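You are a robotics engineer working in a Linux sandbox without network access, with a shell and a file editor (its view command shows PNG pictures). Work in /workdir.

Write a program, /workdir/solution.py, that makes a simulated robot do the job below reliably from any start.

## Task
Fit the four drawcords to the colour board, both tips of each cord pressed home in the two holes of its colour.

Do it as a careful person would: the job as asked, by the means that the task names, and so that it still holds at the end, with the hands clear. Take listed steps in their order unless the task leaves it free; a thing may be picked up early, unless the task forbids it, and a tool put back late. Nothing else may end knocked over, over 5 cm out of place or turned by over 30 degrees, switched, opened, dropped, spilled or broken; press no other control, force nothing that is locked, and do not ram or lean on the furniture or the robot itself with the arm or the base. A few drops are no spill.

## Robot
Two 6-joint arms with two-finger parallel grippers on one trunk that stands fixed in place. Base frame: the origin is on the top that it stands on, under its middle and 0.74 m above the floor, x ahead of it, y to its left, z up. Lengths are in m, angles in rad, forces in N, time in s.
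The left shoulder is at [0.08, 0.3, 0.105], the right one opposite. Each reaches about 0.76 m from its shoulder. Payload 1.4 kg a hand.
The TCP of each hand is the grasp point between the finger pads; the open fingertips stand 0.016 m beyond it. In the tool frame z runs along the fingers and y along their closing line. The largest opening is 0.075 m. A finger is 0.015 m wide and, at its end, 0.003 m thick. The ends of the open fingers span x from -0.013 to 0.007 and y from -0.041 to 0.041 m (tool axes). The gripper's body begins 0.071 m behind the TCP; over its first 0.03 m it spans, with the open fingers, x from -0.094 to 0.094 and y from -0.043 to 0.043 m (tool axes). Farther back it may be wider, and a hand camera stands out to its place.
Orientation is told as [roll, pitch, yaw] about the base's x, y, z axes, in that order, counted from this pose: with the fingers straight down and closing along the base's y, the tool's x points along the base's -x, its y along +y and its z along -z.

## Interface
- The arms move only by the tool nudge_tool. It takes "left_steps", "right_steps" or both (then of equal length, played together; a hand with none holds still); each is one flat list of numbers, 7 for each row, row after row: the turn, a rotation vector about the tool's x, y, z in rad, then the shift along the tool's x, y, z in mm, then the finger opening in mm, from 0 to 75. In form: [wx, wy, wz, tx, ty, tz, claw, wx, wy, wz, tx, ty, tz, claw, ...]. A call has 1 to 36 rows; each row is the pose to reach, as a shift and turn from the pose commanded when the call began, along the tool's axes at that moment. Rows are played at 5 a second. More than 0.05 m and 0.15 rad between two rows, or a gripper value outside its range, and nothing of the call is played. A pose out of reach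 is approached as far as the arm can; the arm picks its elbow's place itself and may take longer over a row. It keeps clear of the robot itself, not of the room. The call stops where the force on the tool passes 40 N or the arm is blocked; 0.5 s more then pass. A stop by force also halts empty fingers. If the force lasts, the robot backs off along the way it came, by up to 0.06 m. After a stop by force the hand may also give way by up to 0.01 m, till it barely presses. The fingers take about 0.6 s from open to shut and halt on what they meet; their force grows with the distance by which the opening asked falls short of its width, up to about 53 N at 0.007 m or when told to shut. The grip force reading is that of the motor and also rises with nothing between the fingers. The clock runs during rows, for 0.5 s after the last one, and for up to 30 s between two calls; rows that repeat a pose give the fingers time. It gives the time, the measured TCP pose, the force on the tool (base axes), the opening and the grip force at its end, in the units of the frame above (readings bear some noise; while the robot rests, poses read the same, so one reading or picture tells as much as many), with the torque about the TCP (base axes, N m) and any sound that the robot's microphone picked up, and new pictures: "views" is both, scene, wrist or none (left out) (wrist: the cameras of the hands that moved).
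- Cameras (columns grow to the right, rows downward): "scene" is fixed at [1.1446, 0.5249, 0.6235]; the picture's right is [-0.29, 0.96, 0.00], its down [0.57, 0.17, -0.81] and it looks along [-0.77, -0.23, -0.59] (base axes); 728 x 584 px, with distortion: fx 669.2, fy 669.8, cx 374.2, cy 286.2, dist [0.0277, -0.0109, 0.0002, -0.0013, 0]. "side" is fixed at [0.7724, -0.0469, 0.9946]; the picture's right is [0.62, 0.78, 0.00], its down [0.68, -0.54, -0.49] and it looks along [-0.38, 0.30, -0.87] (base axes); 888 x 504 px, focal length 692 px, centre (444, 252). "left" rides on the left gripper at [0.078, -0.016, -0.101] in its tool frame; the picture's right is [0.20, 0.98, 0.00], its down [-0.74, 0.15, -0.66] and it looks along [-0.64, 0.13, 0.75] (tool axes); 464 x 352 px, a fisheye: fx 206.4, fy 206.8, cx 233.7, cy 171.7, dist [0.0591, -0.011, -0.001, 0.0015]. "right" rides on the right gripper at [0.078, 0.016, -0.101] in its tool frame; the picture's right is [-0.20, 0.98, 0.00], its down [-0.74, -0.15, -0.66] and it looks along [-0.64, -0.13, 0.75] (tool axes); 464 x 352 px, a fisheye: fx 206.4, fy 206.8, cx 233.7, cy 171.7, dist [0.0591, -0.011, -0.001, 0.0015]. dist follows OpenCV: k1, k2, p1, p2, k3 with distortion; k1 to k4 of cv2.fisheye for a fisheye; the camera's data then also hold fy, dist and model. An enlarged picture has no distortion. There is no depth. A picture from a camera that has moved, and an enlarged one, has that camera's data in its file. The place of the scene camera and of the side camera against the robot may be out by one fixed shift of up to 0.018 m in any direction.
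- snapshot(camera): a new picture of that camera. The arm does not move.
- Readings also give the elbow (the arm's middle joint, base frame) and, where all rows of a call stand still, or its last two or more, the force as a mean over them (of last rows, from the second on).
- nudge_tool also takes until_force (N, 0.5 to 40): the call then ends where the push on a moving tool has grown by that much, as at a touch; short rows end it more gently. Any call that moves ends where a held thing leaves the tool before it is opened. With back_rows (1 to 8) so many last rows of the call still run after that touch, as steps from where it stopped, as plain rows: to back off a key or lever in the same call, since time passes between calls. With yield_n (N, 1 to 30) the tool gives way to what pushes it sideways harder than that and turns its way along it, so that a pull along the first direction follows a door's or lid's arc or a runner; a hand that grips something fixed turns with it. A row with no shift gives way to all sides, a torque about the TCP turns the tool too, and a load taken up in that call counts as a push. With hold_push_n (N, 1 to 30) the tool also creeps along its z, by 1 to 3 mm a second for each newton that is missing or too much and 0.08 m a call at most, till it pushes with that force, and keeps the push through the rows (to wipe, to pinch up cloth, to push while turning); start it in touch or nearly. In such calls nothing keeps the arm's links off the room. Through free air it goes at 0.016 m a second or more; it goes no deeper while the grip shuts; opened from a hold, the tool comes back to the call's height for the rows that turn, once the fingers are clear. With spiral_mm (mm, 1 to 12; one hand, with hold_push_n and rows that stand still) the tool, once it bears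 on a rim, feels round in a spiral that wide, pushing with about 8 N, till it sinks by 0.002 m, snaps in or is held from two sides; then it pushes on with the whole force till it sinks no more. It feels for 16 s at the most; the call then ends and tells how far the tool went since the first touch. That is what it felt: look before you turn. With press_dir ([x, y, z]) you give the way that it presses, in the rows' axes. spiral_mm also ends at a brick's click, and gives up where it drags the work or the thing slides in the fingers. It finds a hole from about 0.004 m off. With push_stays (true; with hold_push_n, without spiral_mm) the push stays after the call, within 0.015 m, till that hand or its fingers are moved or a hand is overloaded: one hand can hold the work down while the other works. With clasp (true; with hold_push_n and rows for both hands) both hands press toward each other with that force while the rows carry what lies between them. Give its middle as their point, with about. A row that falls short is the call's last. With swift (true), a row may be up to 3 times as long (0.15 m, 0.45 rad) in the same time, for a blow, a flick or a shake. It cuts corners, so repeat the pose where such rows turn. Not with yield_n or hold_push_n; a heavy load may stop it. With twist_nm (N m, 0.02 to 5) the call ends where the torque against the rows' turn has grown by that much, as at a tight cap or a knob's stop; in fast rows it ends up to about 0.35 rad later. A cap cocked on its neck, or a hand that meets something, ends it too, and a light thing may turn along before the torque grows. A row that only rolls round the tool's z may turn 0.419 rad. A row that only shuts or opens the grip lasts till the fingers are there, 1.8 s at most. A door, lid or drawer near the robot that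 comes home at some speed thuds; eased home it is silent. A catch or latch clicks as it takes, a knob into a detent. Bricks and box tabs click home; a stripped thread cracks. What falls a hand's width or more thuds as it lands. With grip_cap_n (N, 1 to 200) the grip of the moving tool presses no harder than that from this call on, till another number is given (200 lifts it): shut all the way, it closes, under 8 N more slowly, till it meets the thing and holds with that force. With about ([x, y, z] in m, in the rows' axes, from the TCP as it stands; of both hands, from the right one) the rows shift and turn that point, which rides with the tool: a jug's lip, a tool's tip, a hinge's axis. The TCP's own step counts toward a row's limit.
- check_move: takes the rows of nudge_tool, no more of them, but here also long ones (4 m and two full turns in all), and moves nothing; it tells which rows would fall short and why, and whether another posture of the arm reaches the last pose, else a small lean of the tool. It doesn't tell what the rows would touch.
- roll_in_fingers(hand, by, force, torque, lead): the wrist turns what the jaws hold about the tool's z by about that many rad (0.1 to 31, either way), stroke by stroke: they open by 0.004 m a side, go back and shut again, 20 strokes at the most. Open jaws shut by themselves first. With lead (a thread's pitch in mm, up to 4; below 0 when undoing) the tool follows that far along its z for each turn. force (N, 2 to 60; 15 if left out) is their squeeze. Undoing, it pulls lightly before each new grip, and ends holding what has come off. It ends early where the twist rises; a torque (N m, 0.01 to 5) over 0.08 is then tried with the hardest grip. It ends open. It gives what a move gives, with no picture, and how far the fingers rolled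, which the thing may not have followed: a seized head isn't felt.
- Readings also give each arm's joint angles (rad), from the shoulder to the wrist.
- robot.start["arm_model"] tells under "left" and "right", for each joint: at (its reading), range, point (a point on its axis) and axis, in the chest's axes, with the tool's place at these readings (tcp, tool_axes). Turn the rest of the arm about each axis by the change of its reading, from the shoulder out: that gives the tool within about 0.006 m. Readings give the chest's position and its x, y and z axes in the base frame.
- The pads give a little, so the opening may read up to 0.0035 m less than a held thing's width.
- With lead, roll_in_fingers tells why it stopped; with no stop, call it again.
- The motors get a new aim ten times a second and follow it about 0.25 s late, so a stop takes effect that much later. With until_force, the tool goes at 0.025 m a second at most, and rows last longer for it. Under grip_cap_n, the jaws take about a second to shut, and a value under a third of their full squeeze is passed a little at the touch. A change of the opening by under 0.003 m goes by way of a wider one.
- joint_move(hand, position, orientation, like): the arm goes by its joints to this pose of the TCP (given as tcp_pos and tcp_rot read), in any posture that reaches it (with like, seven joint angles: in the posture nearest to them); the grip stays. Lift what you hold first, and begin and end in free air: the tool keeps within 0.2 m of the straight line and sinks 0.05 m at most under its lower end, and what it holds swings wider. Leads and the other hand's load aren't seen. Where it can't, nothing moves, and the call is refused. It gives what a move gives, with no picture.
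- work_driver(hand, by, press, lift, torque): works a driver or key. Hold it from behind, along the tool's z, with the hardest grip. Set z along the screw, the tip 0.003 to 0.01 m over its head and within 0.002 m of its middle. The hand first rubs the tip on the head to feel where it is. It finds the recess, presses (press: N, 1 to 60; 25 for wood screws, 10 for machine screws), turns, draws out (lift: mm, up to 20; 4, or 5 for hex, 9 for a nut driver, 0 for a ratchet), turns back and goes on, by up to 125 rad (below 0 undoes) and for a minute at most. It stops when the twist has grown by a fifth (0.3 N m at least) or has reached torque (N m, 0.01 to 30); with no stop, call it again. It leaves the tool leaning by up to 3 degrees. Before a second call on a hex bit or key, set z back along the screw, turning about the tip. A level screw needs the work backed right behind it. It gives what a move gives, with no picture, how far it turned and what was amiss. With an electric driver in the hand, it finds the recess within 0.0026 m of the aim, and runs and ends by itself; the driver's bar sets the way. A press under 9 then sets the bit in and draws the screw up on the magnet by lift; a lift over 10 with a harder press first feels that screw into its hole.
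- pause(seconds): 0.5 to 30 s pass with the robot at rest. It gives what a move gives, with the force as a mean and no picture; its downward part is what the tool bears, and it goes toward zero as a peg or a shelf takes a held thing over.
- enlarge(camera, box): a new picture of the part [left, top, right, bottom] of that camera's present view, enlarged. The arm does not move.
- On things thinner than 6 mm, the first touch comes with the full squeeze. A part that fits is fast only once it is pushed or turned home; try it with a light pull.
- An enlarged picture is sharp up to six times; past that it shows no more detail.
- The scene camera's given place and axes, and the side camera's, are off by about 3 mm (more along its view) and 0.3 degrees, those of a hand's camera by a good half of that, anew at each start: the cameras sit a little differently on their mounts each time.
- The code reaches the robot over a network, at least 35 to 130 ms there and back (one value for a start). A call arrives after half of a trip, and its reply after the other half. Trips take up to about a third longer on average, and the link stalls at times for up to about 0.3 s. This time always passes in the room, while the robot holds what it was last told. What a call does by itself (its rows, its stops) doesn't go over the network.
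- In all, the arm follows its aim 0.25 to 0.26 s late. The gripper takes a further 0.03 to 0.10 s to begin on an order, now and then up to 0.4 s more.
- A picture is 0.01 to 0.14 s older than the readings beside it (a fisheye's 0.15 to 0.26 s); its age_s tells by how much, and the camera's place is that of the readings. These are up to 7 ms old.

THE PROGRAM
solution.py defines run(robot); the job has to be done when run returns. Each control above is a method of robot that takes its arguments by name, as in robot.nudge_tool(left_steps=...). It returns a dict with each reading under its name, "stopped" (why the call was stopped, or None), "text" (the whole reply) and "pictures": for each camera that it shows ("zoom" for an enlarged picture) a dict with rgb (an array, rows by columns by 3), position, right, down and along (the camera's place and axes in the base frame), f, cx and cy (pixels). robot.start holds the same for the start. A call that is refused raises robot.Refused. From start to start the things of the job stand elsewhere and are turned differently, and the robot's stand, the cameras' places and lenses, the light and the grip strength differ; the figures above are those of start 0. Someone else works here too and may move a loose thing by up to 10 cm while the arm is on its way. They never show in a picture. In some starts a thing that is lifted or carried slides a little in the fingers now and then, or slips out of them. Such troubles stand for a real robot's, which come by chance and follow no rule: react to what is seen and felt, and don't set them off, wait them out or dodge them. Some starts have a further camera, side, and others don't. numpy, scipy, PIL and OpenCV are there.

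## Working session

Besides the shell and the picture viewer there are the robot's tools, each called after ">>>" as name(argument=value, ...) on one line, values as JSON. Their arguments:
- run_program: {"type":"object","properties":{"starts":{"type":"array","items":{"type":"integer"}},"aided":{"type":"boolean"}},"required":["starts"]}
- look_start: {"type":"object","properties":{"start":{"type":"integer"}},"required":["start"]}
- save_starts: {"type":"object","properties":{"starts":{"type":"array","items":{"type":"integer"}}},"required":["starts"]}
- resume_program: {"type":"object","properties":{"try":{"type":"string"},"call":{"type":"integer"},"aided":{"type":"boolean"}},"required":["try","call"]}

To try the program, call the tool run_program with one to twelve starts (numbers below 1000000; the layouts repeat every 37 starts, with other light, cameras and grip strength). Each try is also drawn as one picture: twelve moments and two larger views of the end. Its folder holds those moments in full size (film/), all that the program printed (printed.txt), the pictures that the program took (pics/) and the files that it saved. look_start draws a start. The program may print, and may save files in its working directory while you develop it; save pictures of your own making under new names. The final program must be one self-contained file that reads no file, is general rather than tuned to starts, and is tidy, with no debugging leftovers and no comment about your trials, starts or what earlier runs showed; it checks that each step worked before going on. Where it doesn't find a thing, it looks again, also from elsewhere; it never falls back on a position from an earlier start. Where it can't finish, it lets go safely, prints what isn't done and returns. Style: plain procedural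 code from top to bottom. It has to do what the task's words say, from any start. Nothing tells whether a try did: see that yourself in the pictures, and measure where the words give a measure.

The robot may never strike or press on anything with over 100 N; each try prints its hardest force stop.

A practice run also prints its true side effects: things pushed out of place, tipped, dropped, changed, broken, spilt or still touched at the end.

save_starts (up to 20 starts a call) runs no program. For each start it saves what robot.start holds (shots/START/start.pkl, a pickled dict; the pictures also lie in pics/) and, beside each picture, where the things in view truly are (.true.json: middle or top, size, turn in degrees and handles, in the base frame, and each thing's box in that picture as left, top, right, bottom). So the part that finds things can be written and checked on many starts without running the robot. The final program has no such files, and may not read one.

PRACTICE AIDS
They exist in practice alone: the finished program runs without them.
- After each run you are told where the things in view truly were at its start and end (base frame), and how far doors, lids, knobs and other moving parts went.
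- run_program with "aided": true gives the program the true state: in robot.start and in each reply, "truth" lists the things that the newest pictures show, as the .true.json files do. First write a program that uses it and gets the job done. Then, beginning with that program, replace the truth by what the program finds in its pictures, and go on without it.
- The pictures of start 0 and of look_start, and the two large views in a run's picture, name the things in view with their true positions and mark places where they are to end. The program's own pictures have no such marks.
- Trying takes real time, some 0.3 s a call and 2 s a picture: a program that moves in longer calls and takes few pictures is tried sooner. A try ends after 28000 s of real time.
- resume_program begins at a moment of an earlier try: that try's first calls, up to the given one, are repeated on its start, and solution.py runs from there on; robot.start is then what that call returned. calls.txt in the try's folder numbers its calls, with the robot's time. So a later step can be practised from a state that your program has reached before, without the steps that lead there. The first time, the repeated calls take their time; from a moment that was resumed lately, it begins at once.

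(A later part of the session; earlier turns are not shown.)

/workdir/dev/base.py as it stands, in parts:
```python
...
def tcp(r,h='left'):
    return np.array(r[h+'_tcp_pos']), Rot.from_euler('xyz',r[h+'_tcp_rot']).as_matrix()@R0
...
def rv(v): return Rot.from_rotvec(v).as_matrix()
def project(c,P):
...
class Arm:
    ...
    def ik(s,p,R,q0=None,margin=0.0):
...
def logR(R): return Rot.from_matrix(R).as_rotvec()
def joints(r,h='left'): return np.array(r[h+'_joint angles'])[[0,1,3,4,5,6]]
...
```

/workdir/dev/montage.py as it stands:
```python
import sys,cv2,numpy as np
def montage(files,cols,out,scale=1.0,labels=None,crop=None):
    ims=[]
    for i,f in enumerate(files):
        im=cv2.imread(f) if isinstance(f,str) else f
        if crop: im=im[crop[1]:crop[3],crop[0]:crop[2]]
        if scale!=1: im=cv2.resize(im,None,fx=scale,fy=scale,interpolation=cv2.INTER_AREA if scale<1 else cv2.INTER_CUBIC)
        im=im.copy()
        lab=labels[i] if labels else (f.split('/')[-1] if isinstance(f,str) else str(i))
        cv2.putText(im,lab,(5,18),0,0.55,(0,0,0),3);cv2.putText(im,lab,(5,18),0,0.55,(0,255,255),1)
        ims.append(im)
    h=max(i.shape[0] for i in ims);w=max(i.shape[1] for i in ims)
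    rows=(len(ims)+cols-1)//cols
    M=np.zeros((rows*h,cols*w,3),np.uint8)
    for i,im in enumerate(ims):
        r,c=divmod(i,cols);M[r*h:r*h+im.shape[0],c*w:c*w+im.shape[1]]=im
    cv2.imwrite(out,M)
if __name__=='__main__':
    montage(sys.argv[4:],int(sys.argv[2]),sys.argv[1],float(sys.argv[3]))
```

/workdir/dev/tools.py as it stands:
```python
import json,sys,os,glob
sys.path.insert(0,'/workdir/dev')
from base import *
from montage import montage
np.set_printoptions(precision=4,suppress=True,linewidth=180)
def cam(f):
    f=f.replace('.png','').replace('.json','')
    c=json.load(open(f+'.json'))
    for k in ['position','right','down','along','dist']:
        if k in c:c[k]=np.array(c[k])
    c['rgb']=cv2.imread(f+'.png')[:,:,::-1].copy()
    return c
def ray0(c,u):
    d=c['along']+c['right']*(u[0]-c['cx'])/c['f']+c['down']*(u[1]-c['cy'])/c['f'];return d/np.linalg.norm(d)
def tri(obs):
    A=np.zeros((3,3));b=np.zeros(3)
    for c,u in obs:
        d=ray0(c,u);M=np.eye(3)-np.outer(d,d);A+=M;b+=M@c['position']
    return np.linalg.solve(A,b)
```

>>> run_program(starts=[0])

```text
start 0: the program ran to its end; ended at 119 s after 72 calls; force stops 0; side effects: none; picture: runs/005_start0/film.png
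truly, at the start (base frame, m): green drawcord middle [0.575, 0.359, 0.003]; green cord tip middle [0.593, 0.276, 0.006], turned 60.0 degrees; green cord tip middle [0.614, 0.313, 0.006], turned 60.0 degrees; red drawcord middle [0.31, 0.123, 0.003]; red cord tip middle [0.349, 0.049, 0.006], turned 43.0 degrees; red cord tip middle [0.38, 0.077, 0.006], turned 43.0 degrees; blue drawcord middle [0.674, 0.5, 0.003]; blue cord tip middle [0.695, 0.419, 0.006], turned 29.0 degrees; blue cord tip middle [0.732, 0.44, 0.006], turned 29.0 degrees; orange drawcord middle [0.426, 0.201, 0.003]; orange cord tip middle [0.49, 0.183, 0.006], turned 60.0 degrees; orange cord tip middle [0.511, 0.219, 0.006], turned 60.0 degrees; mailer right front ear middle [0.107, -0.21, 0.002], turned to -0.0 degrees (shut 90.0, open 0.0); label middle [0.168, 0.023, 0.075], turned 45.0 degrees; label feeder middle [0.141, 0.05, 0.038], turned 45.0 degrees; mailer right inner wall middle [0.098, -0.1, 0.002], turned to 0.0 degrees (shut 90.0, open 0.0)
truly, at the end (base frame, m): green drawcord middle [0.575, 0.359, 0.003]; green cord tip middle [0.593, 0.276, 0.006], turned 60.0 degrees; green cord tip middle [0.614, 0.313, 0.006], turned 60.0 degrees; red drawcord middle [0.31, 0.123, 0.003]; red cord tip middle [0.349, 0.049, 0.006], turned 43.0 degrees; red cord tip middle [0.38, 0.077, 0.006], turned 43.0 degrees; blue drawcord middle [0.674, 0.5, 0.003]; blue cord tip middle [0.695, 0.419, 0.006], turned 29.0 degrees; blue cord tip middle [0.732, 0.44, 0.006], turned 29.0 degrees; orange drawcord middle [0.426, 0.201, 0.003]; orange cord tip middle [0.49, 0.183, 0.006], turned 60.0 degrees; orange cord tip middle [0.511, 0.219, 0.006], turned 60.0 degrees; mailer right front ear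 middle [0.107, -0.21, 0.002], turned to -0.0 degrees (shut 90.0, open 0.0); mailer right inner wall middle [0.098, -0.1, 0.002], turned to 0.0 degrees (shut 90.0, open 0.0); mailer right wall top middle [0.076, -0.122, 0.002], turned to 0.0 degrees (shut 90.0, open 0.0); stock carton middle [0.272, 0.675, 0.06], turned 41.0 degrees
truly, parts that move: mailer right front ear turns from 90 (shut) to 0 (open) degrees: -0 at the start, -0 to -0 on the way, -0 at the end; mailer right inner wall turns from 90 (shut) to 0 (open) degrees: 0 at the start, 0 to 0 on the way, 0 at the end; mailer right wall top turns from 90 (shut) to 0 (open) degrees: 0 at the start, 0 to 0 on the way, 0 at the end; mailer front wall turns from 90 (shut) to 0 (open) degrees: 0 at the start, 0 to 0 on the way, 0 at the end
.367  0.44   1.888  0.846  2.468 -1.539] [1.1, -2.7, -1.3]
1 8 [-0.9  5.4 -4.5] [ 0.36   0.438  1.894  0.838  2.468 -1.548] [2.8, -2.5, 0.1]
1 7 [-0.9  5.3 -4.5] [ 0.361  0.438  1.894  0.838  2.468 -1.548] [1.3, -2.4, -1.1]
1 6 [-1.2  4.4 -4.7] [ 0.363  0.438  1.894  0.838  2.468 -1.548] [-0.9, 0.4, -0.5]
1 5 [-1.2  4.5 -4.6] [ 0.363  0.438  1.894  0.838  2.468 -1.548] [-0.8, -0.5, -1.8]
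1 4 [-1.1  3.9 -4.5] [ 0.365  0.438  1.894  0.838  2.468 -1.546] [-0.5, 0.1, -1.3]
1 2 [-1.3  3.6 -4.4] [ 0.365  0.438  1.894  0.84   2.468 -1.539] [-0.5, 1.4, -0.3]
1 0 [-1.8  2.1 -4. ] [ 0.37   0.438  1.892  0.843  2.468 -1.534] [-1.8, 1.4, 0.3]
1 -2 [-2.  -0.8 -2.1] [ 0.377  0.438  1.885  0.857  2.468 -1.522] [-2.2, 2.4, -1.1]
1 -4 [-1.8 -3.3 -0.9] [ 0.384  0.438  1.876  0.867  2.468 -1.51 ] [-3.1, 3.0, -0.2]
1 -6 [-1.3 -4.7 -0.1] [ 0.387  0.442  1.869  0.876  2.468 -1.503] [-0.7, 2.2, -0.5]
1 -3 [-1.  -3.6 -0.3] [ 0.386  0.442  1.869  0.874  2.468 -1.504] [0.1, 0.3, 0.8]
1 0 [-0.7 -3.  -0.4] [ 0.382  0.442  1.869  0.871  2.468 -1.511] [0.7, -2.0, -0.4]
2 1 [-0.6 -2.6 -0.5] [ 0.382  0.442  1.869  0.871  2.468 -1.513] [-1.0, -0.2, -0.3]
2 2 [-0.6 -2.5 -0.5] [ 0.382  0.442  1.869  0.871  2.468 -1.513] [0.0, -1.4, 0.3]
2 3 [-0.3 -2.4 -0.4] [ 0.38   0.442  1.869  0.871  2.468 -1.513] [0.4, -1.5, -0.1]
2 4 [-0.4 -2.4 -0.3] [ 0.38   0.442  1.869  0.871  2.468 -1.515] [1.1, -0.1, -0.9]
2 6 [-0.4 -2.3 -0.3] [ 0.38   0.442  1.869  0.873  2.468 -1.515] [0.0, 0.0, -1.4]
2 8 [-1.1 -2.3 -0.2] [ 0.38   0.442  1.869  0.876  2.468 -1.515] [-1.1, -0.8, -2.2]
2 7 [-1.  -2.3 -0.2] [ 0.38   0.442  1.869  0.874  2.468 -1.515] [0.2, -0.3, -0.9]
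2 6 [-1.  -2.2 -0.2] [ 0.38   0.442  1.869  0.874  2.468 -1.515] [-0.1, -1.0, -1.5]
2 5 [-1.  -2.2 -0.2] [ 0.38   0.442  1.869  0.874  2.468 -1.515] [0.9, -1.5, 0.0]
2 4 [-1.  -2.4 -0.1] [ 0.38   0.442  1.869  0.874  2.468 -1.515] [0.4, 0.1, 0.4]
2 2 [-0.8 -2.3 -0.2] [ 0.38   0.442  1.869  0.874  2.468 -1.515] [1.3, -1.1, -0.1]
2 0 [-0.4 -2.3 -0.3] [ 0.38   0.442  1.871  0.869  2.468 -1.515] [1.5, -1.5, 0.9]
2 -2 [ 0.1 -2.5 -0.7] [ 0.38   0.442  1.873  0.862  2.468 -1.515] [0.5, -0.8, 1.1]
2 -4 [ 0.3 -2.6 -1.5] [ 0.38   0.442  1.874  0.855  2.468 -1.515] [2.5, -2.0, 1.2]
2 -6 [ 0.4 -3.  -2.1] [ 0.382  0.442  1.876  0.852  2.468 -1.515] [-0.5, -0.9, 1.7]
2 -3 [ 0.5 -2.5 -2.1] [ 0.38   0.442  1.878  0.852  2.468 -1.517] [0.7, -1.5, 1.6]
2 0 [ 0.4 -2.5 -2.1] [ 0.38   0.442  1.878  0.852  2.47  -1.517] [-0.3, -0.7, -0.3]
[ 0.4 -2.4 -2. ]
[ 0.3 -2.4 -2. ]
```

```bash
cd /workdir; ls runs/005*; cat runs/005*/printed.txt
```

```text
calls.txt
film
film.png
log.pkl
pics
printed.txt
solution.py
(0.42, 0.33, 0.16) 0 10 1 [-0.0029 -0.0008 -0.0061] [0.002 0.032 0.003] [1.4, -0.2, 0.1]
(0.47, 0.3, 0.13) -45 35 1 [-0.0012 -0.0005 -0.0043] [0.001 0.022 0.009] [3.7, -0.3, 1.2]
(0.52, 0.25, 0.1) -45 35 1 [-0.0062  0.0008  0.0012] [-0.008  0.011 -0.011] [-5.2, 0.3, -0.2]
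(0.47, 0.25, 0.1) -80 35 1 [-0.0006 -0.0012  0.0011] [ 0.006 -0.006  0.   ] [-7.3, -1.0, -3.5]
(0.5, 0.4, 0.1) 30 35 1 [ 0.0006 -0.0032 -0.0053] [-0.008  0.022 -0.018] [2.2, 0.7, -0.1]
(0.62, 0.33, 0.16) 0 45 1 [-0.0011  0.0041  0.0043] [-0.001 -0.009  0.017] [-5.6, -0.4, -2.3]
(0.68, 0.35, 0.2) 0 60 1 [-0.0049 -0.0022  0.0014] [-0.     0.008  0.005] [-7.8, -1.2, -2.9]
(0.42, 0.16, 0.14) -70 40 1 [ 0.0058  0.0027 -0.0017] [ 0.003 -0.007  0.013] [2.9, -0.6, 0.8]
(0.33, 0.17, 0.16) -40 10 1 [ 0.0006 -0.0004 -0.006 ] [-0.002  0.011 -0.005] [-0.9, 0.9, -1.4]
(0.41, 0.33, 0.12) 70 50 -1 [-0.0003 -0.0023  0.0022] [-0.014 -0.007 -0.003] [-0.6, -0.8, 1.7]
(0.45, 0.36, 0.09) 80 55 -1 [-0.0021 -0.0025 -0.0002] [-0.008  0.006 -0.006] [-3.8, 2.3, -0.4]
(0.38, 0.3, 0.09) 60 55 -1 [ 0.0007  0.0002 -0.0024] [-0.007  0.009  0.006] [2.5, -1.7, -1.0]
(0.48, 0.33, 0.09) 70 45 -1 [-0.0019 -0.0003  0.0028] [ 0.003 -0.022  0.003] [-4.0, -0.1, 0.0]
(0.42, 0.33, 0.16) 0 10 1 [ 0.0011  0.0005 -0.0076] [ 0.007  0.015 -0.015] [1.3, 0.2, -1.2]
(0.41, 0.33, 0.12) -70 50 -1 [-0.0004 -0.0008  0.0033] [ 0.015 -0.011 -0.015] [-0.1, 0.0, 1.2]
(0.45, 0.33, 0.09) -65 55 -1 [-0.0012  0.0024  0.0041] [ 0.015 -0.012 -0.005] [-0.5, 0.5, 0.7]
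(0.38, 0.34, 0.09) -60 55 -1 [ 0.0022  0.0002 -0.0023] [-0.004  0.007  0.001] [2.6, 0.2, -0.5]
(0.42, 0.33, 0.16) 0 10 1 [-0.0001 -0.0007 -0.0035] [-0.012  0.     0.014] [-4.6, -0.8, -4.5]
(0.44, 0.32, 0.08) 70 52 -1 [0.0004 0.0008 0.0031] [-0.015 -0.012  0.01 ] [0.3, 0.5, 1.5]
0 1 [0.4 0.7 3.1] [ 0.372  0.431  1.869  0.869  2.468 -1.517] [1.0, 0.7, 0.7]
0 2 [0.1 0.7 2.6] [ 0.372  0.433  1.869  0.869  2.468 -1.518] [-1.1, 0.3, 0.6]
0 3 [0.6 0.6 1.4] [ 0.372  0.436  1.868  0.867  2.468 -1.52 ] [-1.9, 1.6, 0.8]
0 4 [0.7 0.6 1.4] [ 0.372  0.436  1.868  0.867  2.468 -1.52 ] [-2.0, 1.6, 2.0]
0 6 [ 1.2  0.8 -1.2] [ 0.37   0.445  1.866  0.867  2.468 -1.524] [-3.2, 2.3, -0.1]
0 8 [ 2.9  1.1 -0.7] [ 0.368  0.449  1.859  0.867  2.468 -1.531] [-1.9, 1.7, 0.0]
0 7 [ 2.7  0.4 -0.7] [ 0.37   0.449  1.859  0.867  2.468 -1.531] [-1.3, 1.9, -0.3]
0 6 [ 2.7  0.4 -0.7] [ 0.37   0.449  1.859  0.867  2.468 -1.531] [-1.7, 1.7, -0.1]
0 5 [ 2.7  0.2 -0.7] [ 0.37   0.449  1.861  0.867  2.468 -1.531] [-1.1, 1.1, 0.9]
0 4 [ 2.7 -0.3 -0.5] [ 0.372  0.449  1.861  0.867  2.468 -1.531] [-1.1, -0.2, 1.6]
0 2 [ 2.5 -0.4 -0.6] [ 0.372  0.447  1.861  0.866  2.468 -1.531] [1.9, -0.1, -0.1]
0 0 [ 0.5  0.4 -2.4] [ 0.372  0.447  1.871  0.866  2.468 -1.529] [1.5, -0.5, -0.2]
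0 -2 [-1.2  0.7 -3.5] [ 0.374  0.447  1.876  0.866  2.468 -1.527] [4.1, -0.7, -1.3]
0 -4 [-3.4  0.4 -5.1] [ 0.377  0.445  1.885  0.864  2.468 -1.524] [3.9, -1.6, -0.8]
0 -6 [-5.4  0.3 -5. ] [ 0.379  0.44   1.895  0.864  2.468 -1.518] [2.6, -1.5, 0.0]
0 -3 [-5.2  0.6 -5.1] [ 0.379  0.44   1.894  0.864  2.468 -1.52 ] [1.5, 0.2, 0.2]
0 0 [-4.2  0.5 -4.5] [ 0.377  0.442  1.888  0.866  2.468 -1.518] [-2.3, 0.4, -1.2]
1 1 [-4.1  0.9 -4.4] [ 0.375  0.442  1.888  0.864  2.468 -1.52 ] [-0.1, 0.1, -0.3]
1 2 [-3.4  1.1 -4.3] [ 0.374  0.44   1.888  0.86   2.468 -1.524] [0.6, 0.6, -0.3]
1 3 [-3.4  1.2 -4.3] [ 0.374  0.44   1.888  0.86   2.468 -1.527] [1.1, -1.1, -1.2]
1 4 [-2.9  1.6 -4.3] [ 0.372  0.442  1.888  0.859  2.468 -1.531] [-0.1, -1.1, -0.1]
1 6 [-1.3  3.6 -4.4] [ 0.367  0.44   1.888  0.846  2.468 -1.539] [1.1, -2.7, -1.3]
1 8 [-0.9  5.4 -4.5] [ 0.36   0.438  1.894  0.838  2.468 -1.548] [2.8, -2.5, 0.1]
1 7 [-0.9  5.3 -4.5] [ 0.361  0.438  1.894  0.838  2.468 -1.548] [1.3, -2.4, -1.1]
1 6 [-1.2  4.4 -4.7] [ 0.363  0.438  1.894  0.838  2.468 -1.548] [-0.9, 0.4, -0.5]
1 5 [-1.2  4.5 -4.6] [ 0.363  0.438  1.894  0.838  2.468 -1.548] [-0.8, -0.5, -1.8]
1 4 [-1.1  3.9 -4.5] [ 0.365  0.438  1.894  0.838  2.468 -1.546] [-0.5, 0.1, -1.3]
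1 2 [-1.3  3.6 -4.4] [ 0.365  0.438  1.894  0.84   2.468 -1.539] [-0.5, 1.4, -0.3]
1 0 [-1.8  2.1 -4. ] [ 0.37   0.438  1.892  0.843  2.468 -1.534] [-1.8, 1.4, 0.3]
1 -2 [-2.  -0.8 -2.1] [ 0.377  0.438  1.885  0.857  2.468 -1.522] [-2.2, 2.4, -1.1]
1 -4 [-1.8 -3.3 -0.9] [ 0.384  0.438  1.876  0.867  2.468 -1.51 ] [-3.1, 3.0, -0.2]
1 -6 [-1.3 -4.7 -0.1] [ 0.387  0.442  1.869  0.876  2.468 -1.503] [-0.7, 2.2, -0.5]
1 -3 [-1.  -3.6 -0.3] [ 0.386  0.442  1.869  0.874  2.468 -1.504] [0.1, 0.3, 0.8]
1 0 [-0.7 -3.  -0.4] [ 0.382  0.442  1.869  0.871  2.468 -1.511] [0.7, -2.0, -0.4]
2 1 [-0.6 -2.6 -0.5] [ 0.382  0.442  1.869  0.871  2.468 -1.513] [-1.0, -0.2, -0.3]
2 2 [-0.6 -2.5 -0.5] [ 0.382  0.442  1.869  0.871  2.468 -1.513] [0.0, -1.4, 0.3]
2 3 [-0.3 -2.4 -0.4] [ 0.38   0.442  1.869  0.871  2.468 -1.513] [0.4, -1.5, -0.1]
2 4 [-0.4 -2.4 -0.3] [ 0.38   0.442  1.869  0.871  2.468 -1.515] [1.1, -0.1, -0.9]
2 6 [-0.4 -2.3 -0.3] [ 0.38   0.442  1.869  0.873  2.468 -1.515] [0.0, 0.0, -1.4]
2 8 [-1.1 -2.3 -0.2] [ 0.38   0.442  1.869  0.876  2.468 -1.515] [-1.1, -0.8, -2.2]
2 7 [-1.  -2.3 -0.2] [ 0.38   0.442  1.869  0.874  2.468 -1.515] [0.2, -0.3, -0.9]
2 6 [-1.  -2.2 -0.2] [ 0.38   0.442  1.869  0.874  2.468 -1.515] [-0.1, -1.0, -1.5]
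2 5 [-1.  -2.2 -0.2] [ 0.38   0.442  1.869  0.874  2.468 -1.515] [0.9, -1.5, 0.0]
2 4 [-1.  -2.4 -0.1] [ 0.38   0.442  1.869  0.874  2.468 -1.515] [0.4, 0.1, 0.4]
2 2 [-0.8 -2.3 -0.2] [ 0.38   0.442  1.869  0.874  2.468 -1.515] [1.3, -1.1, -0.1]
2 0 [-0.4 -2.3 -0.3] [ 0.38   0.442  1.871  0.869  2.468 -1.515] [1.5, -1.5, 0.9]
2 -2 [ 0.1 -2.5 -0.7] [ 0.38   0.442  1.873  0.862  2.468 -1.515] [0.5, -0.8, 1.1]
2 -4 [ 0.3 -2.6 -1.5] [ 0.38   0.442  1.874  0.855  2.468 -1.515] [2.5, -2.0, 1.2]
2 -6 [ 0.4 -3.  -2.1] [ 0.382  0.442  1.876  0.852  2.468 -1.515] [-0.5, -0.9, 1.7]
2 -3 [ 0.5 -2.5 -2.1] [ 0.38   0.442  1.878  0.852  2.468 -1.517] [0.7, -1.5, 1.6]
2 0 [ 0.4 -2.5 -2.1] [ 0.38   0.442  1.878  0.852  2.47  -1.517] [-0.3, -0.7, -0.3]
[ 0.4 -2.4 -2. ]
[ 0.3 -2.4 -2. ]
```

```bash
cd /workdir; P=runs/005_start0/pics; python3 dev/montage.py viz/m1.png 5 0.85 $(ls $P/0*_left.png | sed -n 2,21p); python3 - <<'E'
import sys;sys.path.insert(0,'dev')
from tools import *
D=pickle.load(open('runs/005_start0/log.pkl','rb'));A=Arm(D['start'])
pq=None
for i,l in enumerate(D['log'][:45]):
    r=l['r'];q=joints(r);qr,e=A.ik(*tcp(r),q);qc,e=A.ik(*l['cmd'],q)
    if pq is not None: print(i,np.round((qc-pq)*1000).astype(int),'lag',np.round((qc-qr)*1000,1),'read-ik',np.round((q-qr)*1000,1))
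    pq=qc
E
```

```text
1 [ -34 -111  327 -453 -452 -722] lag [ -3.1 -11.6   3.1  -7.9  -7.4 -11.4] read-ik [ 0.7 -0.8  0.9 -0.3 -0.7  0.3]
2 [ 133  179 -118 -118   56  133] lag [  5.9  12.6 -11.1 -17.2  14.5  12.5] read-ik [ 1.  -0.9  1.7 -1.7  1.   1.4]
3 [ -40   28  -71  404 -193 -717] lag [-5.4 10.1 -9.7  9.4 -6.5 -6.1] read-ik [-0.9  0.4  1.1  0.3 -0.6 -0.3]
4 [-158 -147  253 -582  797 1670] lag [ -3.9 -19.5  13.4 -14.7  11.4  10. ] read-ik [ 0.3 -1.6  1.4 -0.5 -0.1  0.3]
5 [ 116  295 -586   89 -240 -331] lag [ 6.4 10.7 -4.8  2.8 -5.9 -8.5] read-ik [-0.2 -2.9  5.3 -3.7  0.1 -0.6]
6 [ -37   77 -117 -221  -42   -5] lag [ -4.8  18.7 -19.4  -7.2  -8.8  -4.4] read-ik [-0.6  2.9 -3.7  3.4  1.1 -0.9]
7 [ 309 -544  757  414 -490 -837] lag [  7.6 -10.7   4.7  14.5  -6.   -3.9] read-ik [ 0.7 -1.5  0.9 -0.4 -0.1  0.2]
8 [ 251  -33 -126  407  536  652] lag [  3.1  -8.9 -13.8  12.9   8.    7.3] read-ik [ 0.5 -0.   0.4 -1.1  0.3 -0.6]
9 [  -87   134   393  -329   913 -1299] lag [-4.7 10.7  2.7 -3.2 10.3 -2.5] read-ik [ 1.3  2.1 -0.5  2.4  0.2  2.2]
10 [-106  291 -227   38   82  122] lag [-6.7  8.5 -8.2 -2.9  9.3  0.7] read-ik [ 0.7 -0.7  0.6 -2.5 -0.5 -1.8]
11 [ 262 -360  511 -275    6 -151] lag [ 4.3 -8.9  7.9 -5.2 10.9 -2.7] read-ik [ 0.  -1.9  1.3 -0.   0.2 -0.2]
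12 [-240  304 -543  171 -176  -94] lag [ -4.4  15.5 -18.7  16.4 -10.2  -9.6] read-ik [ 0.1 -0.6  0.3  0.6  0.5 -1.1]
13 [-369 -116 -453  455 -797 1577] lag [ -3.3 -14.6 -10.6  10.2  -6.2  12.7] read-ik [-0.1 -1.   1.5 -0.1  0.9  0.9]
14 [-456   28  520 -155 -838 1363] lag [ -4.4   6.6  11.6 -11.6  -9.6  13.6] read-ik [-0.1 -1.4  3.  -2.  -0.3  1.7]
15 [  35  107   23 -255 -105  173] lag [  5.9  11.1   7.1 -13.6  -8.3  16.6] read-ik [ 1.5  0.6 -0.5  1.7  0.7 -0.2]
16 [-143 -204  305  -23    7  -95] lag [ -3.9 -12.3   6.    5.4   0.   -8.7] read-ik [-0.2 -1.4  0.8 -0.7 -0.2  1.6]
17 [  564    71  -848   432   936 -1441] lag [  4.1   2.2 -17.2  13.7   9.9 -11.7] read-ik [ 0.2  0.6  0.1 -0.5  1.  -0.6]
18 [  456    65   654  -512   921 -1449] lag [ 4.6  8.9  7.9 -7.2 10.1 -8.8] read-ik [ 1.2  0.9 -0.9  1.2  0.1  2.2]
19 [-1  3 -4  0  0 -2] lag [  3.3  11.5   4.1  -7.6  10.1 -10.9] read-ik [ 1.   0.6 -0.6  2.8  0.2  1.8]
20 [-1  3 -4  0  0 -2] lag [  2.   12.9  -0.2  -9.3  10.3 -12.8] read-ik [ 0.7  1.2 -0.6  1.   0.3  0.5]
21 [-1  3 -4  0  0 -2] lag [  1.3  10.3  -1.7  -9.8  10.5 -13.2] read-ik [ 1.  -1.1  1.  -1.6  0.5 -0.2]
22 [-1  3 -4  0  0 -2] lag [  0.3  14.6  -8.2  -5.7  10.4 -12.3] read-ik [ 1.   0.4 -1.3  2.4  0.4  2.4]
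23 [-2  6 -8  0  0 -3] lag [ -0.6   9.1 -11.8  -9.   10.9 -13.8] read-ik [ 0.2 -1.6  1.6 -1.3  0.8  0.2]
24 [-2  6 -8  0  0 -3] lag [ -0.1  13.7 -16.6  -5.1  10.8  -8.1] read-ik [ 0.7  1.5 -1.8  2.4  0.6  2.2]
25 [ 1 -3  4  0  0  2] lag [ -1.2  10.  -11.   -8.6  10.8  -9.3] read-ik [ 0.6  0.5 -0.4 -0.9  0.6 -0.6]
26 [ 1 -3  4  0  0  2] lag [-0.2  7.3 -6.8 -8.7 10.8 -7.7] read-ik [ 0.6  0.5 -0.4 -0.9  0.6 -0.6]
27 [ 1 -3  4  0  0  2] lag [ 0.3  4.1 -2.  -9.7 10.7 -6.8] read-ik [ 0.1  0.2  2.2 -1.7  0.7 -1.4]
28 [ 1 -3  4  0  0  2] lag [-0.   2.6  1.3 -8.6 10.7 -4.8] read-ik [ 0.7  1.4  1.3 -0.5  0.6 -1.1]
29 [ 2 -6  8  0  0  3] lag [ 1.6 -2.8  8.9 -8.9 10.6 -2.3] read-ik [ 0.3 -0.4  0.5 -1.5  0.6 -1.9]
30 [ 2 -6  8  0  0  3] lag [ 3.7 -6.7  6.7 -5.4 10.6  3.8] read-ik [ 0.3  1.2 -0.1  2.1  0.7  2.8]
31 [ 2 -5  8  0  0  3] lag [  4.9 -11.2   8.4  -5.4  10.6   4.2] read-ik [ 1.4  2.2 -1.8  2.3  0.8  1.8]
32 [ 2 -6  8  0  0  3] lag [  3.9 -15.1   6.9  -3.6  10.7   5.2] read-ik [ 1.3  1.7 -2.6  2.2  1.   2.3]
33 [ 2 -5  8  0  0  4] lag [  3.6 -14.9   6.9  -3.3  10.7   4.2] read-ik [ 0.9  2.4 -0.8  2.4  1.1  3.8]
34 [ -3   8 -12   0   0  -5] lag [ 1.5 -8.8 -3.  -5.5 11.  -1.8] read-ik [1.9 0.5 0.7 0.1 1.1 1. ]
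35 [ -3   8 -13   0   0  -5] lag [ -0.9  -1.7 -10.8  -6.   11.1  -7.4] read-ik [ 0.7  1.2 -0.6  1.3  1.1  2.5]
36 [-3 -2  3 -4  0 -4] lag [ -2.3  -2.8  -8.8  -8.1  11.2 -10.4] read-ik [-0.1  2.2 -1.6  1.5  1.   1.7]
37 [-3 -2  3 -4  0 -4] lag [ -3.8  -4.2  -6.1  -8.   11.1 -10.2] read-ik [ 0.2  0.8 -1.9  2.   0.9  2.1]
38 [-3 -2  3 -4  0 -4] lag [ -6.2  -6.5  -2.7 -13.5  11.2 -12.6] read-ik [ 0.4  0.5 -1.5  0.8  0.9  1. ]
39 [-3 -2  3 -4  0 -4] lag [ -7.2  -8.4   0.1 -14.8  11.1 -12.4] read-ik [-0.   2.6 -1.7  2.7  0.8  1.4]
40 [-5 -4  6 -9  0 -9] lag [ -5.5 -13.1   6.9 -14.5  11.  -13.2] read-ik [ 2.  -0.1 -0.9 -1.1  0.5  1.4]
41 [-5 -4  6 -9  0 -9] lag [ -5.7 -15.4  10.1 -16.4  10.9 -15.4] read-ik [ 0.3 -0.5  2.3 -2.1  0.4 -1.1]
42 [ 3  2 -3  4  0  4] lag [ -3.3 -13.7   7.5 -12.6  10.8 -11.6] read-ik [ 1.  -0.7  2.5 -2.6  0.4 -1.6]
43 [ 3  2 -3  4  0  4] lag [-3.4 -9.9  0.8 -5.  10.7 -5.5] read-ik [ 0.2  1.3 -1.2  0.8  0.4  0.4]
44 [ 3  2 -3  4  0  4] lag [-0.4 -7.5 -2.2 -0.8 10.6 -0.9] read-ik [ 0.5  1.6 -1.4  0.9  0.4  0.8]
```

View /workdir/viz/m1.png

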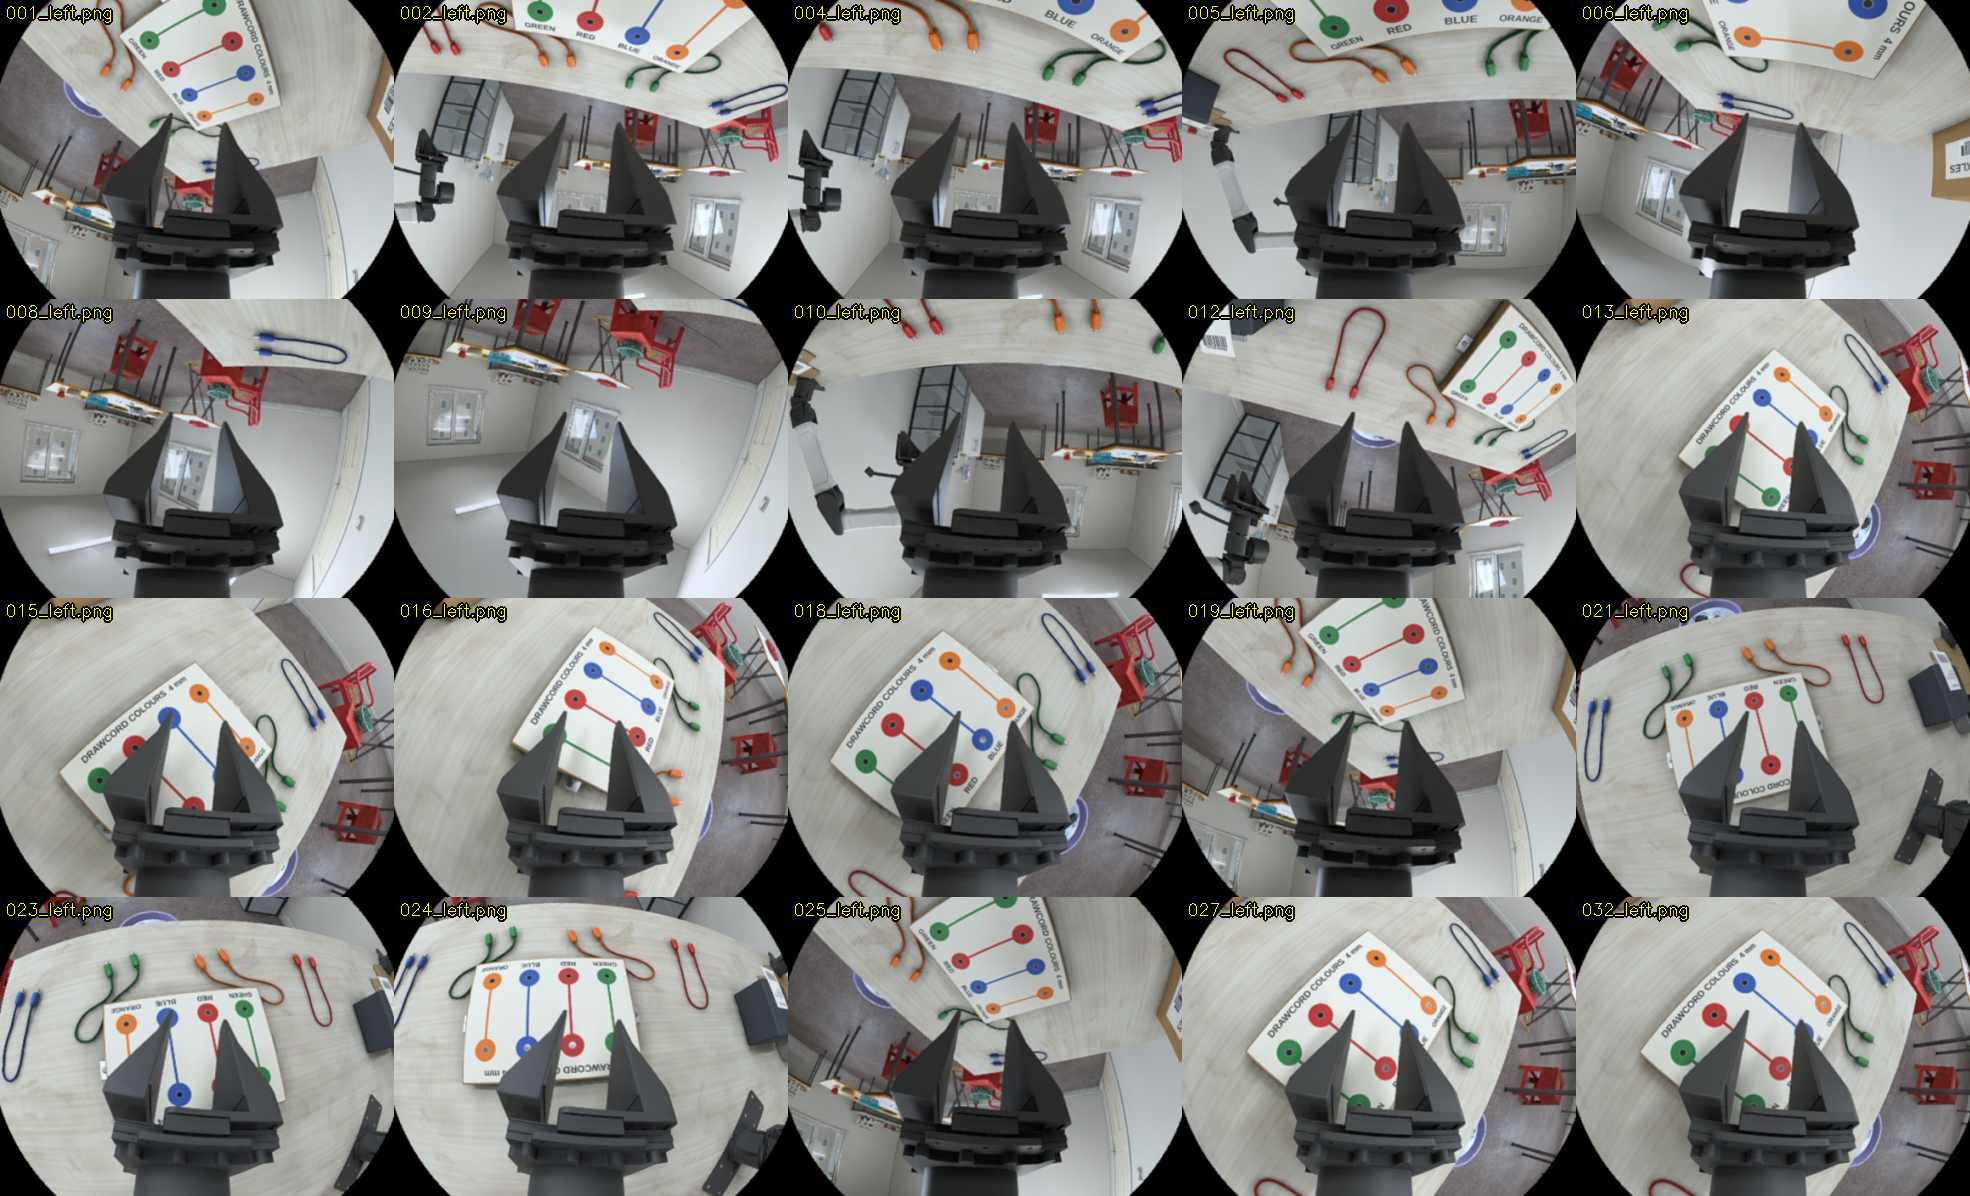

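```bash
cd /workdir; cat > dev/vis0.py <<'E'
from scipy.optimize import least_squares
from scipy.ndimage import map_coordinates
COLOURS=['green','red','blue','orange']
HOLES=np.array([[x,y,0] for x in(-.075,-.025,.025,.075) for y in(-.045,.045)])
RING=0.013
def camR(c): return Rot.from_matrix(np.stack([c['right'],c['down'],c['along']],1)).as_matrix()
def placed(c,p,R): return dict(c,position=p,right=R[:,0],down=R[:,1],along=R[:,2])
def rays(c,u):
    u=np.atleast_2d(u).astype(float);x=(u[:,0]-c['cx'])/c['f'];y=(u[:,1]-c['cy'])/c.get('fy',c['f'])
    if c.get('model')=='fisheye':
        d=np.hypot(x,y)+1e-12;t=d.copy();k=c['dist']
        for _ in range(12): t=d/(1+k[0]*t**2+k[1]*t**4+k[2]*t**6+k[3]*t**8)
        X=np.stack([x/d*np.sin(t),y/d*np.sin(t),np.cos(t)],1)
    else:
        if 'dist' in c: x,y=cv2.undistortPoints(np.stack([x,y],1)[:,None],np.eye(3),np.array(c['dist'],float))[:,0].T
        X=np.stack([x,y,np.ones_like(x)],1);X/=np.linalg.norm(X,axis=1)[:,None]
    return X@np.stack([c['right'],c['down'],c['along']])
def classify(rgb):
    im=rgb.astype(np.float32);mx=im.max(2);mn=im.min(2)
    pale=(mx>90)&(mx<250)&(mx-mn<0.35*mx)
    w=np.median(im[pale],0) if pale.sum()>200 else np.ones(3)
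    im=im*(w.mean()/w*[1.04,1,.93]).astype(np.float32)
    h,s,v=cv2.split(cv2.cvtColor(im/255,cv2.COLOR_RGB2HSV))
    lab=np.zeros(h.shape,np.uint8)
    lab[(h>85)&(h<170)&(s>.25)&(v>.08)]=1
    lab[((h>335)|(h<11))&(s>.45)&(v>.12)]=2
    lab[(h>195)&(h<255)&(s>.3)&(v>.1)]=3
    lab[(h>=11)&(h<42)&(s>.58)&(v>.2)]=4
    return lab,s,v
def sample(im,u): return map_coordinates(im,[u[...,1],u[...,0]],order=1,mode='constant')
def ring_edges(c,lab,s,v,reach):
    a=np.arange(40)*np.pi/20;d=np.stack([np.cos(a),np.sin(a),0*a],1)
    t=RING+np.linspace(-reach,reach,25)
    P=HOLES[:,None,None]+d[None,:,None]*t[None,None,:,None]
    u=project(c,P.reshape(-1,3)).reshape(8,40,25,2)
    L=map_coordinates(lab,[u[...,1],u[...,0]],order=0);W=sample(c['rgb'].min(2).astype(np.float32),u);Sa=sample(s,u)
    E=[];K=[]
    for k in range(8):
        for j in range(40):
            ins=np.nonzero(L[k,j]==k//2+1)[0]
            if len(ins)<3 or ins[-1]>20: continue
            w=W[k,j];lo=np.median(w[ins]);hi=w[ins[-1]:].max();i=ins[0]+np.argmax(w[ins[0]:]>(lo+hi)/2)
            if hi<1.6*lo or hi<70 or Sa[k,j,-1]>.3 or w[-1]<.8*hi or i<1 or w[i]<=w[i-1]: continue
            f=((lo+hi)/2-w[i-1])/(w[i]-w[i-1]);E.append(u[k,j,i-1]*(1-f)+u[k,j,i]*f);K.append(k)
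    return np.array(E).reshape(-1,2),np.array(K,int)
def fit_board(c,sp=.01,sr=.06):
    """c in board frame; returns corrected"""
    lab,s,v=classify(c['rgb']);p0,Q0=c['position'],camR(c)
    g=np.arange(-70,71)*.002;X,Y=np.meshgrid(g,g)
    u=project(c,np.stack([X,Y,0*X],-1).reshape(-1,3)).reshape(141,141,2)
    L=map_coordinates(lab,[u[...,1],u[...,0]],order=0)
    rr=np.hypot(*np.mgrid[-10:11,-10:11]);T=(rr<6)/(rr<6).sum()-((rr>7.5)&(rr<10))/((rr>7.5)&(rr<10)).sum()
    C=[];K=[]
    for k in range(8):
        M=cv2.filter2D((L==k//2+1).astype(np.float32),-1,T.astype(np.float32))
        M[np.hypot(X-HOLES[k,0],Y-HOLES[k,1])>.035]=0
        i=np.unravel_index(M.argmax(),M.shape)
        if M[i]>.5: C.append(u[i]);K.append(k)
    x=np.zeros(7)
    def hit(x,D):
        D=D@rv(x[3:6]).T;p=p0+x[:3];t=-p[2]/D[:,2];return p+D*t[:,None],t
    prior=lambda x:np.r_[x[:3]/sp,x[3:6]/sr,x[6]/.5]
    if len(C)>=2:
        D=rays(c,np.array(C))
        x=least_squares(lambda x:np.r_[((hit(x,D)[0]-HOLES[K])[:,:2]/.0015).ravel(),prior(x)],x,loss='soft_l1',x_scale=.01).x
    for reach in(.006,.004,.004):
        cc=placed(c,p0+x[:3],rv(x[3:6])@Q0);E,K=ring_edges(cc,lab,s,v,reach)
        if len(E)<20: return None
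        D=rays(c,E)
        def res(x):
            H,t=hit(x,D);return np.r_[((np.linalg.norm(H-HOLES[K],axis=1)-RING)*c['f']/t-x[6])/.3,prior(x)]
        o=least_squares(res,x,loss='cauchy',x_scale=.01);x=o.x
    e=res(x)[:-7]*.3
    return dict(p=p0+x[:3],R=rv(x[3:6])@Q0,x=x,n=np.bincount(K[abs(e)<.7],minlength=8),mad=np.median(abs(e)),cov=np.linalg.inv(o.jac.T@o.jac),E=E,K=K,e=e)
E
echo "exec(open('/workdir/dev/vis0.py').read())" >> dev/tools.py
cat > dev/a1.py <<'E'
from tools import *
import time
D=pickle.load(open(sys.argv[1]+'/log.pkl','rb'));A=Arm(D['start'])
Bp=np.array([.43,.34,.022]);BR=rv([0,0,np.pi/4]);out=[]
for i,l in enumerate(D['log']):
    r=l['r']
    if 'left' not in r['pictures']: continue
    c=r['pictures']['left'];cb=placed(c,(c['position']-Bp)@BR,BR.T@camR(c))
    t=time.time();f=fit_board(cb,.02,.1)
    if f is None: print(i,None);continue
    p,R=tcp(r);Pt=Bp+BR@f['p'];Rt=BR@f['R'];dR=Rt@camR(c).T
    dt=Pt+dR@(p-c['position'])-p
    print(i,f['n'],round(f['mad'],2),round(f['x'][6],2),'dtcp',np.round(dt*1000,1),'drot',np.round(np.degrees(logR(dR)),2),'sd',np.round(np.sqrt(np.diag(f['cov']))[:6]*1000,1),round(time.time()-t,2))
    if (f['n']>10).sum()>=3: out.append(dict(q=joints(r),p=p,R=R,dt=dt,dr=logR(dR),cov=f['cov'],cmd=l['cmd']))
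pickle.dump((out,D['start']),open(sys.argv[1]+'/err.pkl','wb'))
E
python3 dev/a1.py runs/005_start0
```

```text
0 [38 23 38 39 39 39 38 39] 0.06 -0.02 dtcp [-7.8  0.8  4.3] drot [-0.77 -5.18  4.9 ] sd [0.3 0.4 0.3 1.5 1.3 0.6] 0.08
1 [32  0 38  0 39  0 39 12] 0.05 -0.04 dtcp [-11.6   3.1  10.8] drot [-1.95 -3.3   3.86] sd [0.5 0.4 0.2 2.2 1.8 1.5] 0.07
2 None
3 [38  0 26  0 18  0 14  0] 0.06 0.0 dtcp [-10.5   2.5   7.8] drot [-1.22 -3.19  3.9 ] sd [0.4 1.  0.7 8.  2.  1.5] 0.06
4 [ 0  0  0  0  7 23 39 39] 0.05 -0.01 dtcp [-9.5  2.6 12.3] drot [-1.9  -6.44  3.54] sd [0.2 0.4 0.3 2.  2.2 1.6] 0.06
5 None
6 None
7 None
8 [39 39 39 39 40 40 19 37] 0.05 -0.05 dtcp [-11.   -8.5   4.1] drot [-3.04 -4.08  4.91] sd [0.2 0.4 0.4 1.2 1.  0.8] 0.07
9 [38 11 20 20 19 39 39 39] 0.07 -0.04 dtcp [-18.9  -3.5   1.2] drot [-3.71 -8.01  3.2 ] sd [0.4 0.5 0.2 2.2 1.7 0.6] 0.07
10 [ 0 29 20 22  7 32 24 39] 0.06 -0.04 dtcp [-19.9  -1.7  -0.5] drot [-2.81 -8.8   2.91] sd [0.3 0.4 0.2 2.  1.7 0.6] 0.07
11 [ 0 16 26 39 39 39 36 39] 0.06 -0.03 dtcp [-20.3  -1.9   1.3] drot [-4.75 -7.67  3.17] sd [0.2 0.3 0.3 1.3 1.4 0.7] 0.07
12 [ 0 39 26 39 39 39 38 39] 0.05 -0.05 dtcp [-17.7  -2.5   3.1] drot [-3.26 -7.99  3.35] sd [0.3 0.5 0.1 2.2 1.6 0.5] 0.07
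13 [38 18 38 39 39 39 39 39] 0.06 -0.03 dtcp [-7.8  1.1  4.7] drot [-0.7  -5.2   4.69] sd [0.3 0.4 0.3 1.5 1.3 0.6] 0.07
14 [38  0 37 39 39 13 39  0] 0.06 -0.06 dtcp [-15.3  11.3   0.3] drot [ 0.82 -1.81  3.12] sd [0.5 1.4 0.6 6.3 2.  0.7] 0.07
15 [38 16 38  6 33 31 39  0] 0.05 -0.05 dtcp [-17.   11.8   3.1] drot [ 0.24 -1.41  3.09] sd [0.3 0.5 0.2 2.5 1.5 0.6] 0.07
16 [39 14 39 29 39 23 39 39] 0.06 -0.04 dtcp [-16.8  11.7   1.8] drot [ 0.6  -1.53  2.84] sd [0.3 0.3 0.2 1.5 1.3 0.6] 0.07
17 [38 19 38 39 39 39 38 39] 0.06 -0.03 dtcp [-9.   2.   3.8] drot [-1.01 -5.07  5.08] sd [0.3 0.4 0.3 1.5 1.3 0.6] 0.07
18 [21 39 31 39 14 39 39 39] 0.06 -0.02 dtcp [-19.2  -1.    1.2] drot [-3.66 -8.15  3.44] sd [0.2 0.3 0.2 1.5 1.2 0.5] 0.07
22 [21 39 31 39 14 39 39 39] 0.06 -0.03 dtcp [-19.1  -1.    1.1] drot [-3.58 -8.17  3.37] sd [0.2 0.3 0.1 1.4 1.2 0.4] 0.07
24 [21 39 31 39 18 39 39 39] 0.06 -0.03 dtcp [-19.2  -2.4   0.8] drot [-3.52 -8.13  3.18] sd [0.2 0.3 0.1 1.5 1.2 0.5] 0.07
28 [20 39 31 39 18 39 39 39] 0.05 -0.04 dtcp [-19.3  -1.1   1. ] drot [-3.52 -8.1   3.35] sd [0.2 0.3 0.1 1.4 1.2 0.4] 0.07
30 [19 37 27 39 17 39 39 39] 0.06 -0.04 dtcp [-19.   -1.1   1. ] drot [-3.53 -8.07  3.38] sd [0.2 0.3 0.1 1.5 1.2 0.5] 0.07
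33 [20 32 21 39 24 39 39 39] 0.05 -0.02 dtcp [-19.2  -1.    0.8] drot [-3.53 -8.05  3.4 ] sd [0.2 0.3 0.1 1.4 1.2 0.5] 0.08
35 [20 33 22 39 22 39 39 39] 0.05 -0.02 dtcp [-19.5  -1.9   0.5] drot [-3.49 -8.08  3.29] sd [0.2 0.3 0.1 1.4 1.2 0.5] 0.08
39 [20 33 23 39 22 39 39 39] 0.05 -0.03 dtcp [-19.1  -2.7   0.9] drot [-3.51 -8.1   3.1 ] sd [0.2 0.3 0.1 1.4 1.2 0.5] 0.07
41 [15 32 25 39 19 39 39 39] 0.06 -0.03 dtcp [-18.9  -3.    1.2] drot [-3.49 -8.1   3.08] sd [0.2 0.3 0.2 1.5 1.3 0.5] 0.07
45 [14 31 25 39 19 39 39 39] 0.05 -0.03 dtcp [-19.2  -1.2   1.2] drot [-3.53 -8.11  3.29] sd [0.2 0.3 0.2 1.4 1.3 0.5] 0.07
47 [16 33 25 39 19 39 39 39] 0.07 -0.04 dtcp [-19.   -1.    1.1] drot [-3.55 -8.11  3.39] sd [0.2 0.3 0.2 1.4 1.3 0.5] 0.08
50 [25 39 29 39 23 39 39 39] 0.06 -0.03 dtcp [-19.1  -1.1   0.6] drot [-3.73 -8.16  3.39] sd [0.2 0.3 0.1 1.4 1.1 0.4] 0.07
52 [25 39 29 39 25 39 39 39] 0.07 -0.03 dtcp [-19.1  -3.    1. ] drot [-3.68 -8.06  3.11] sd [0.2 0.3 0.1 1.4 1.2 0.4] 0.07
```

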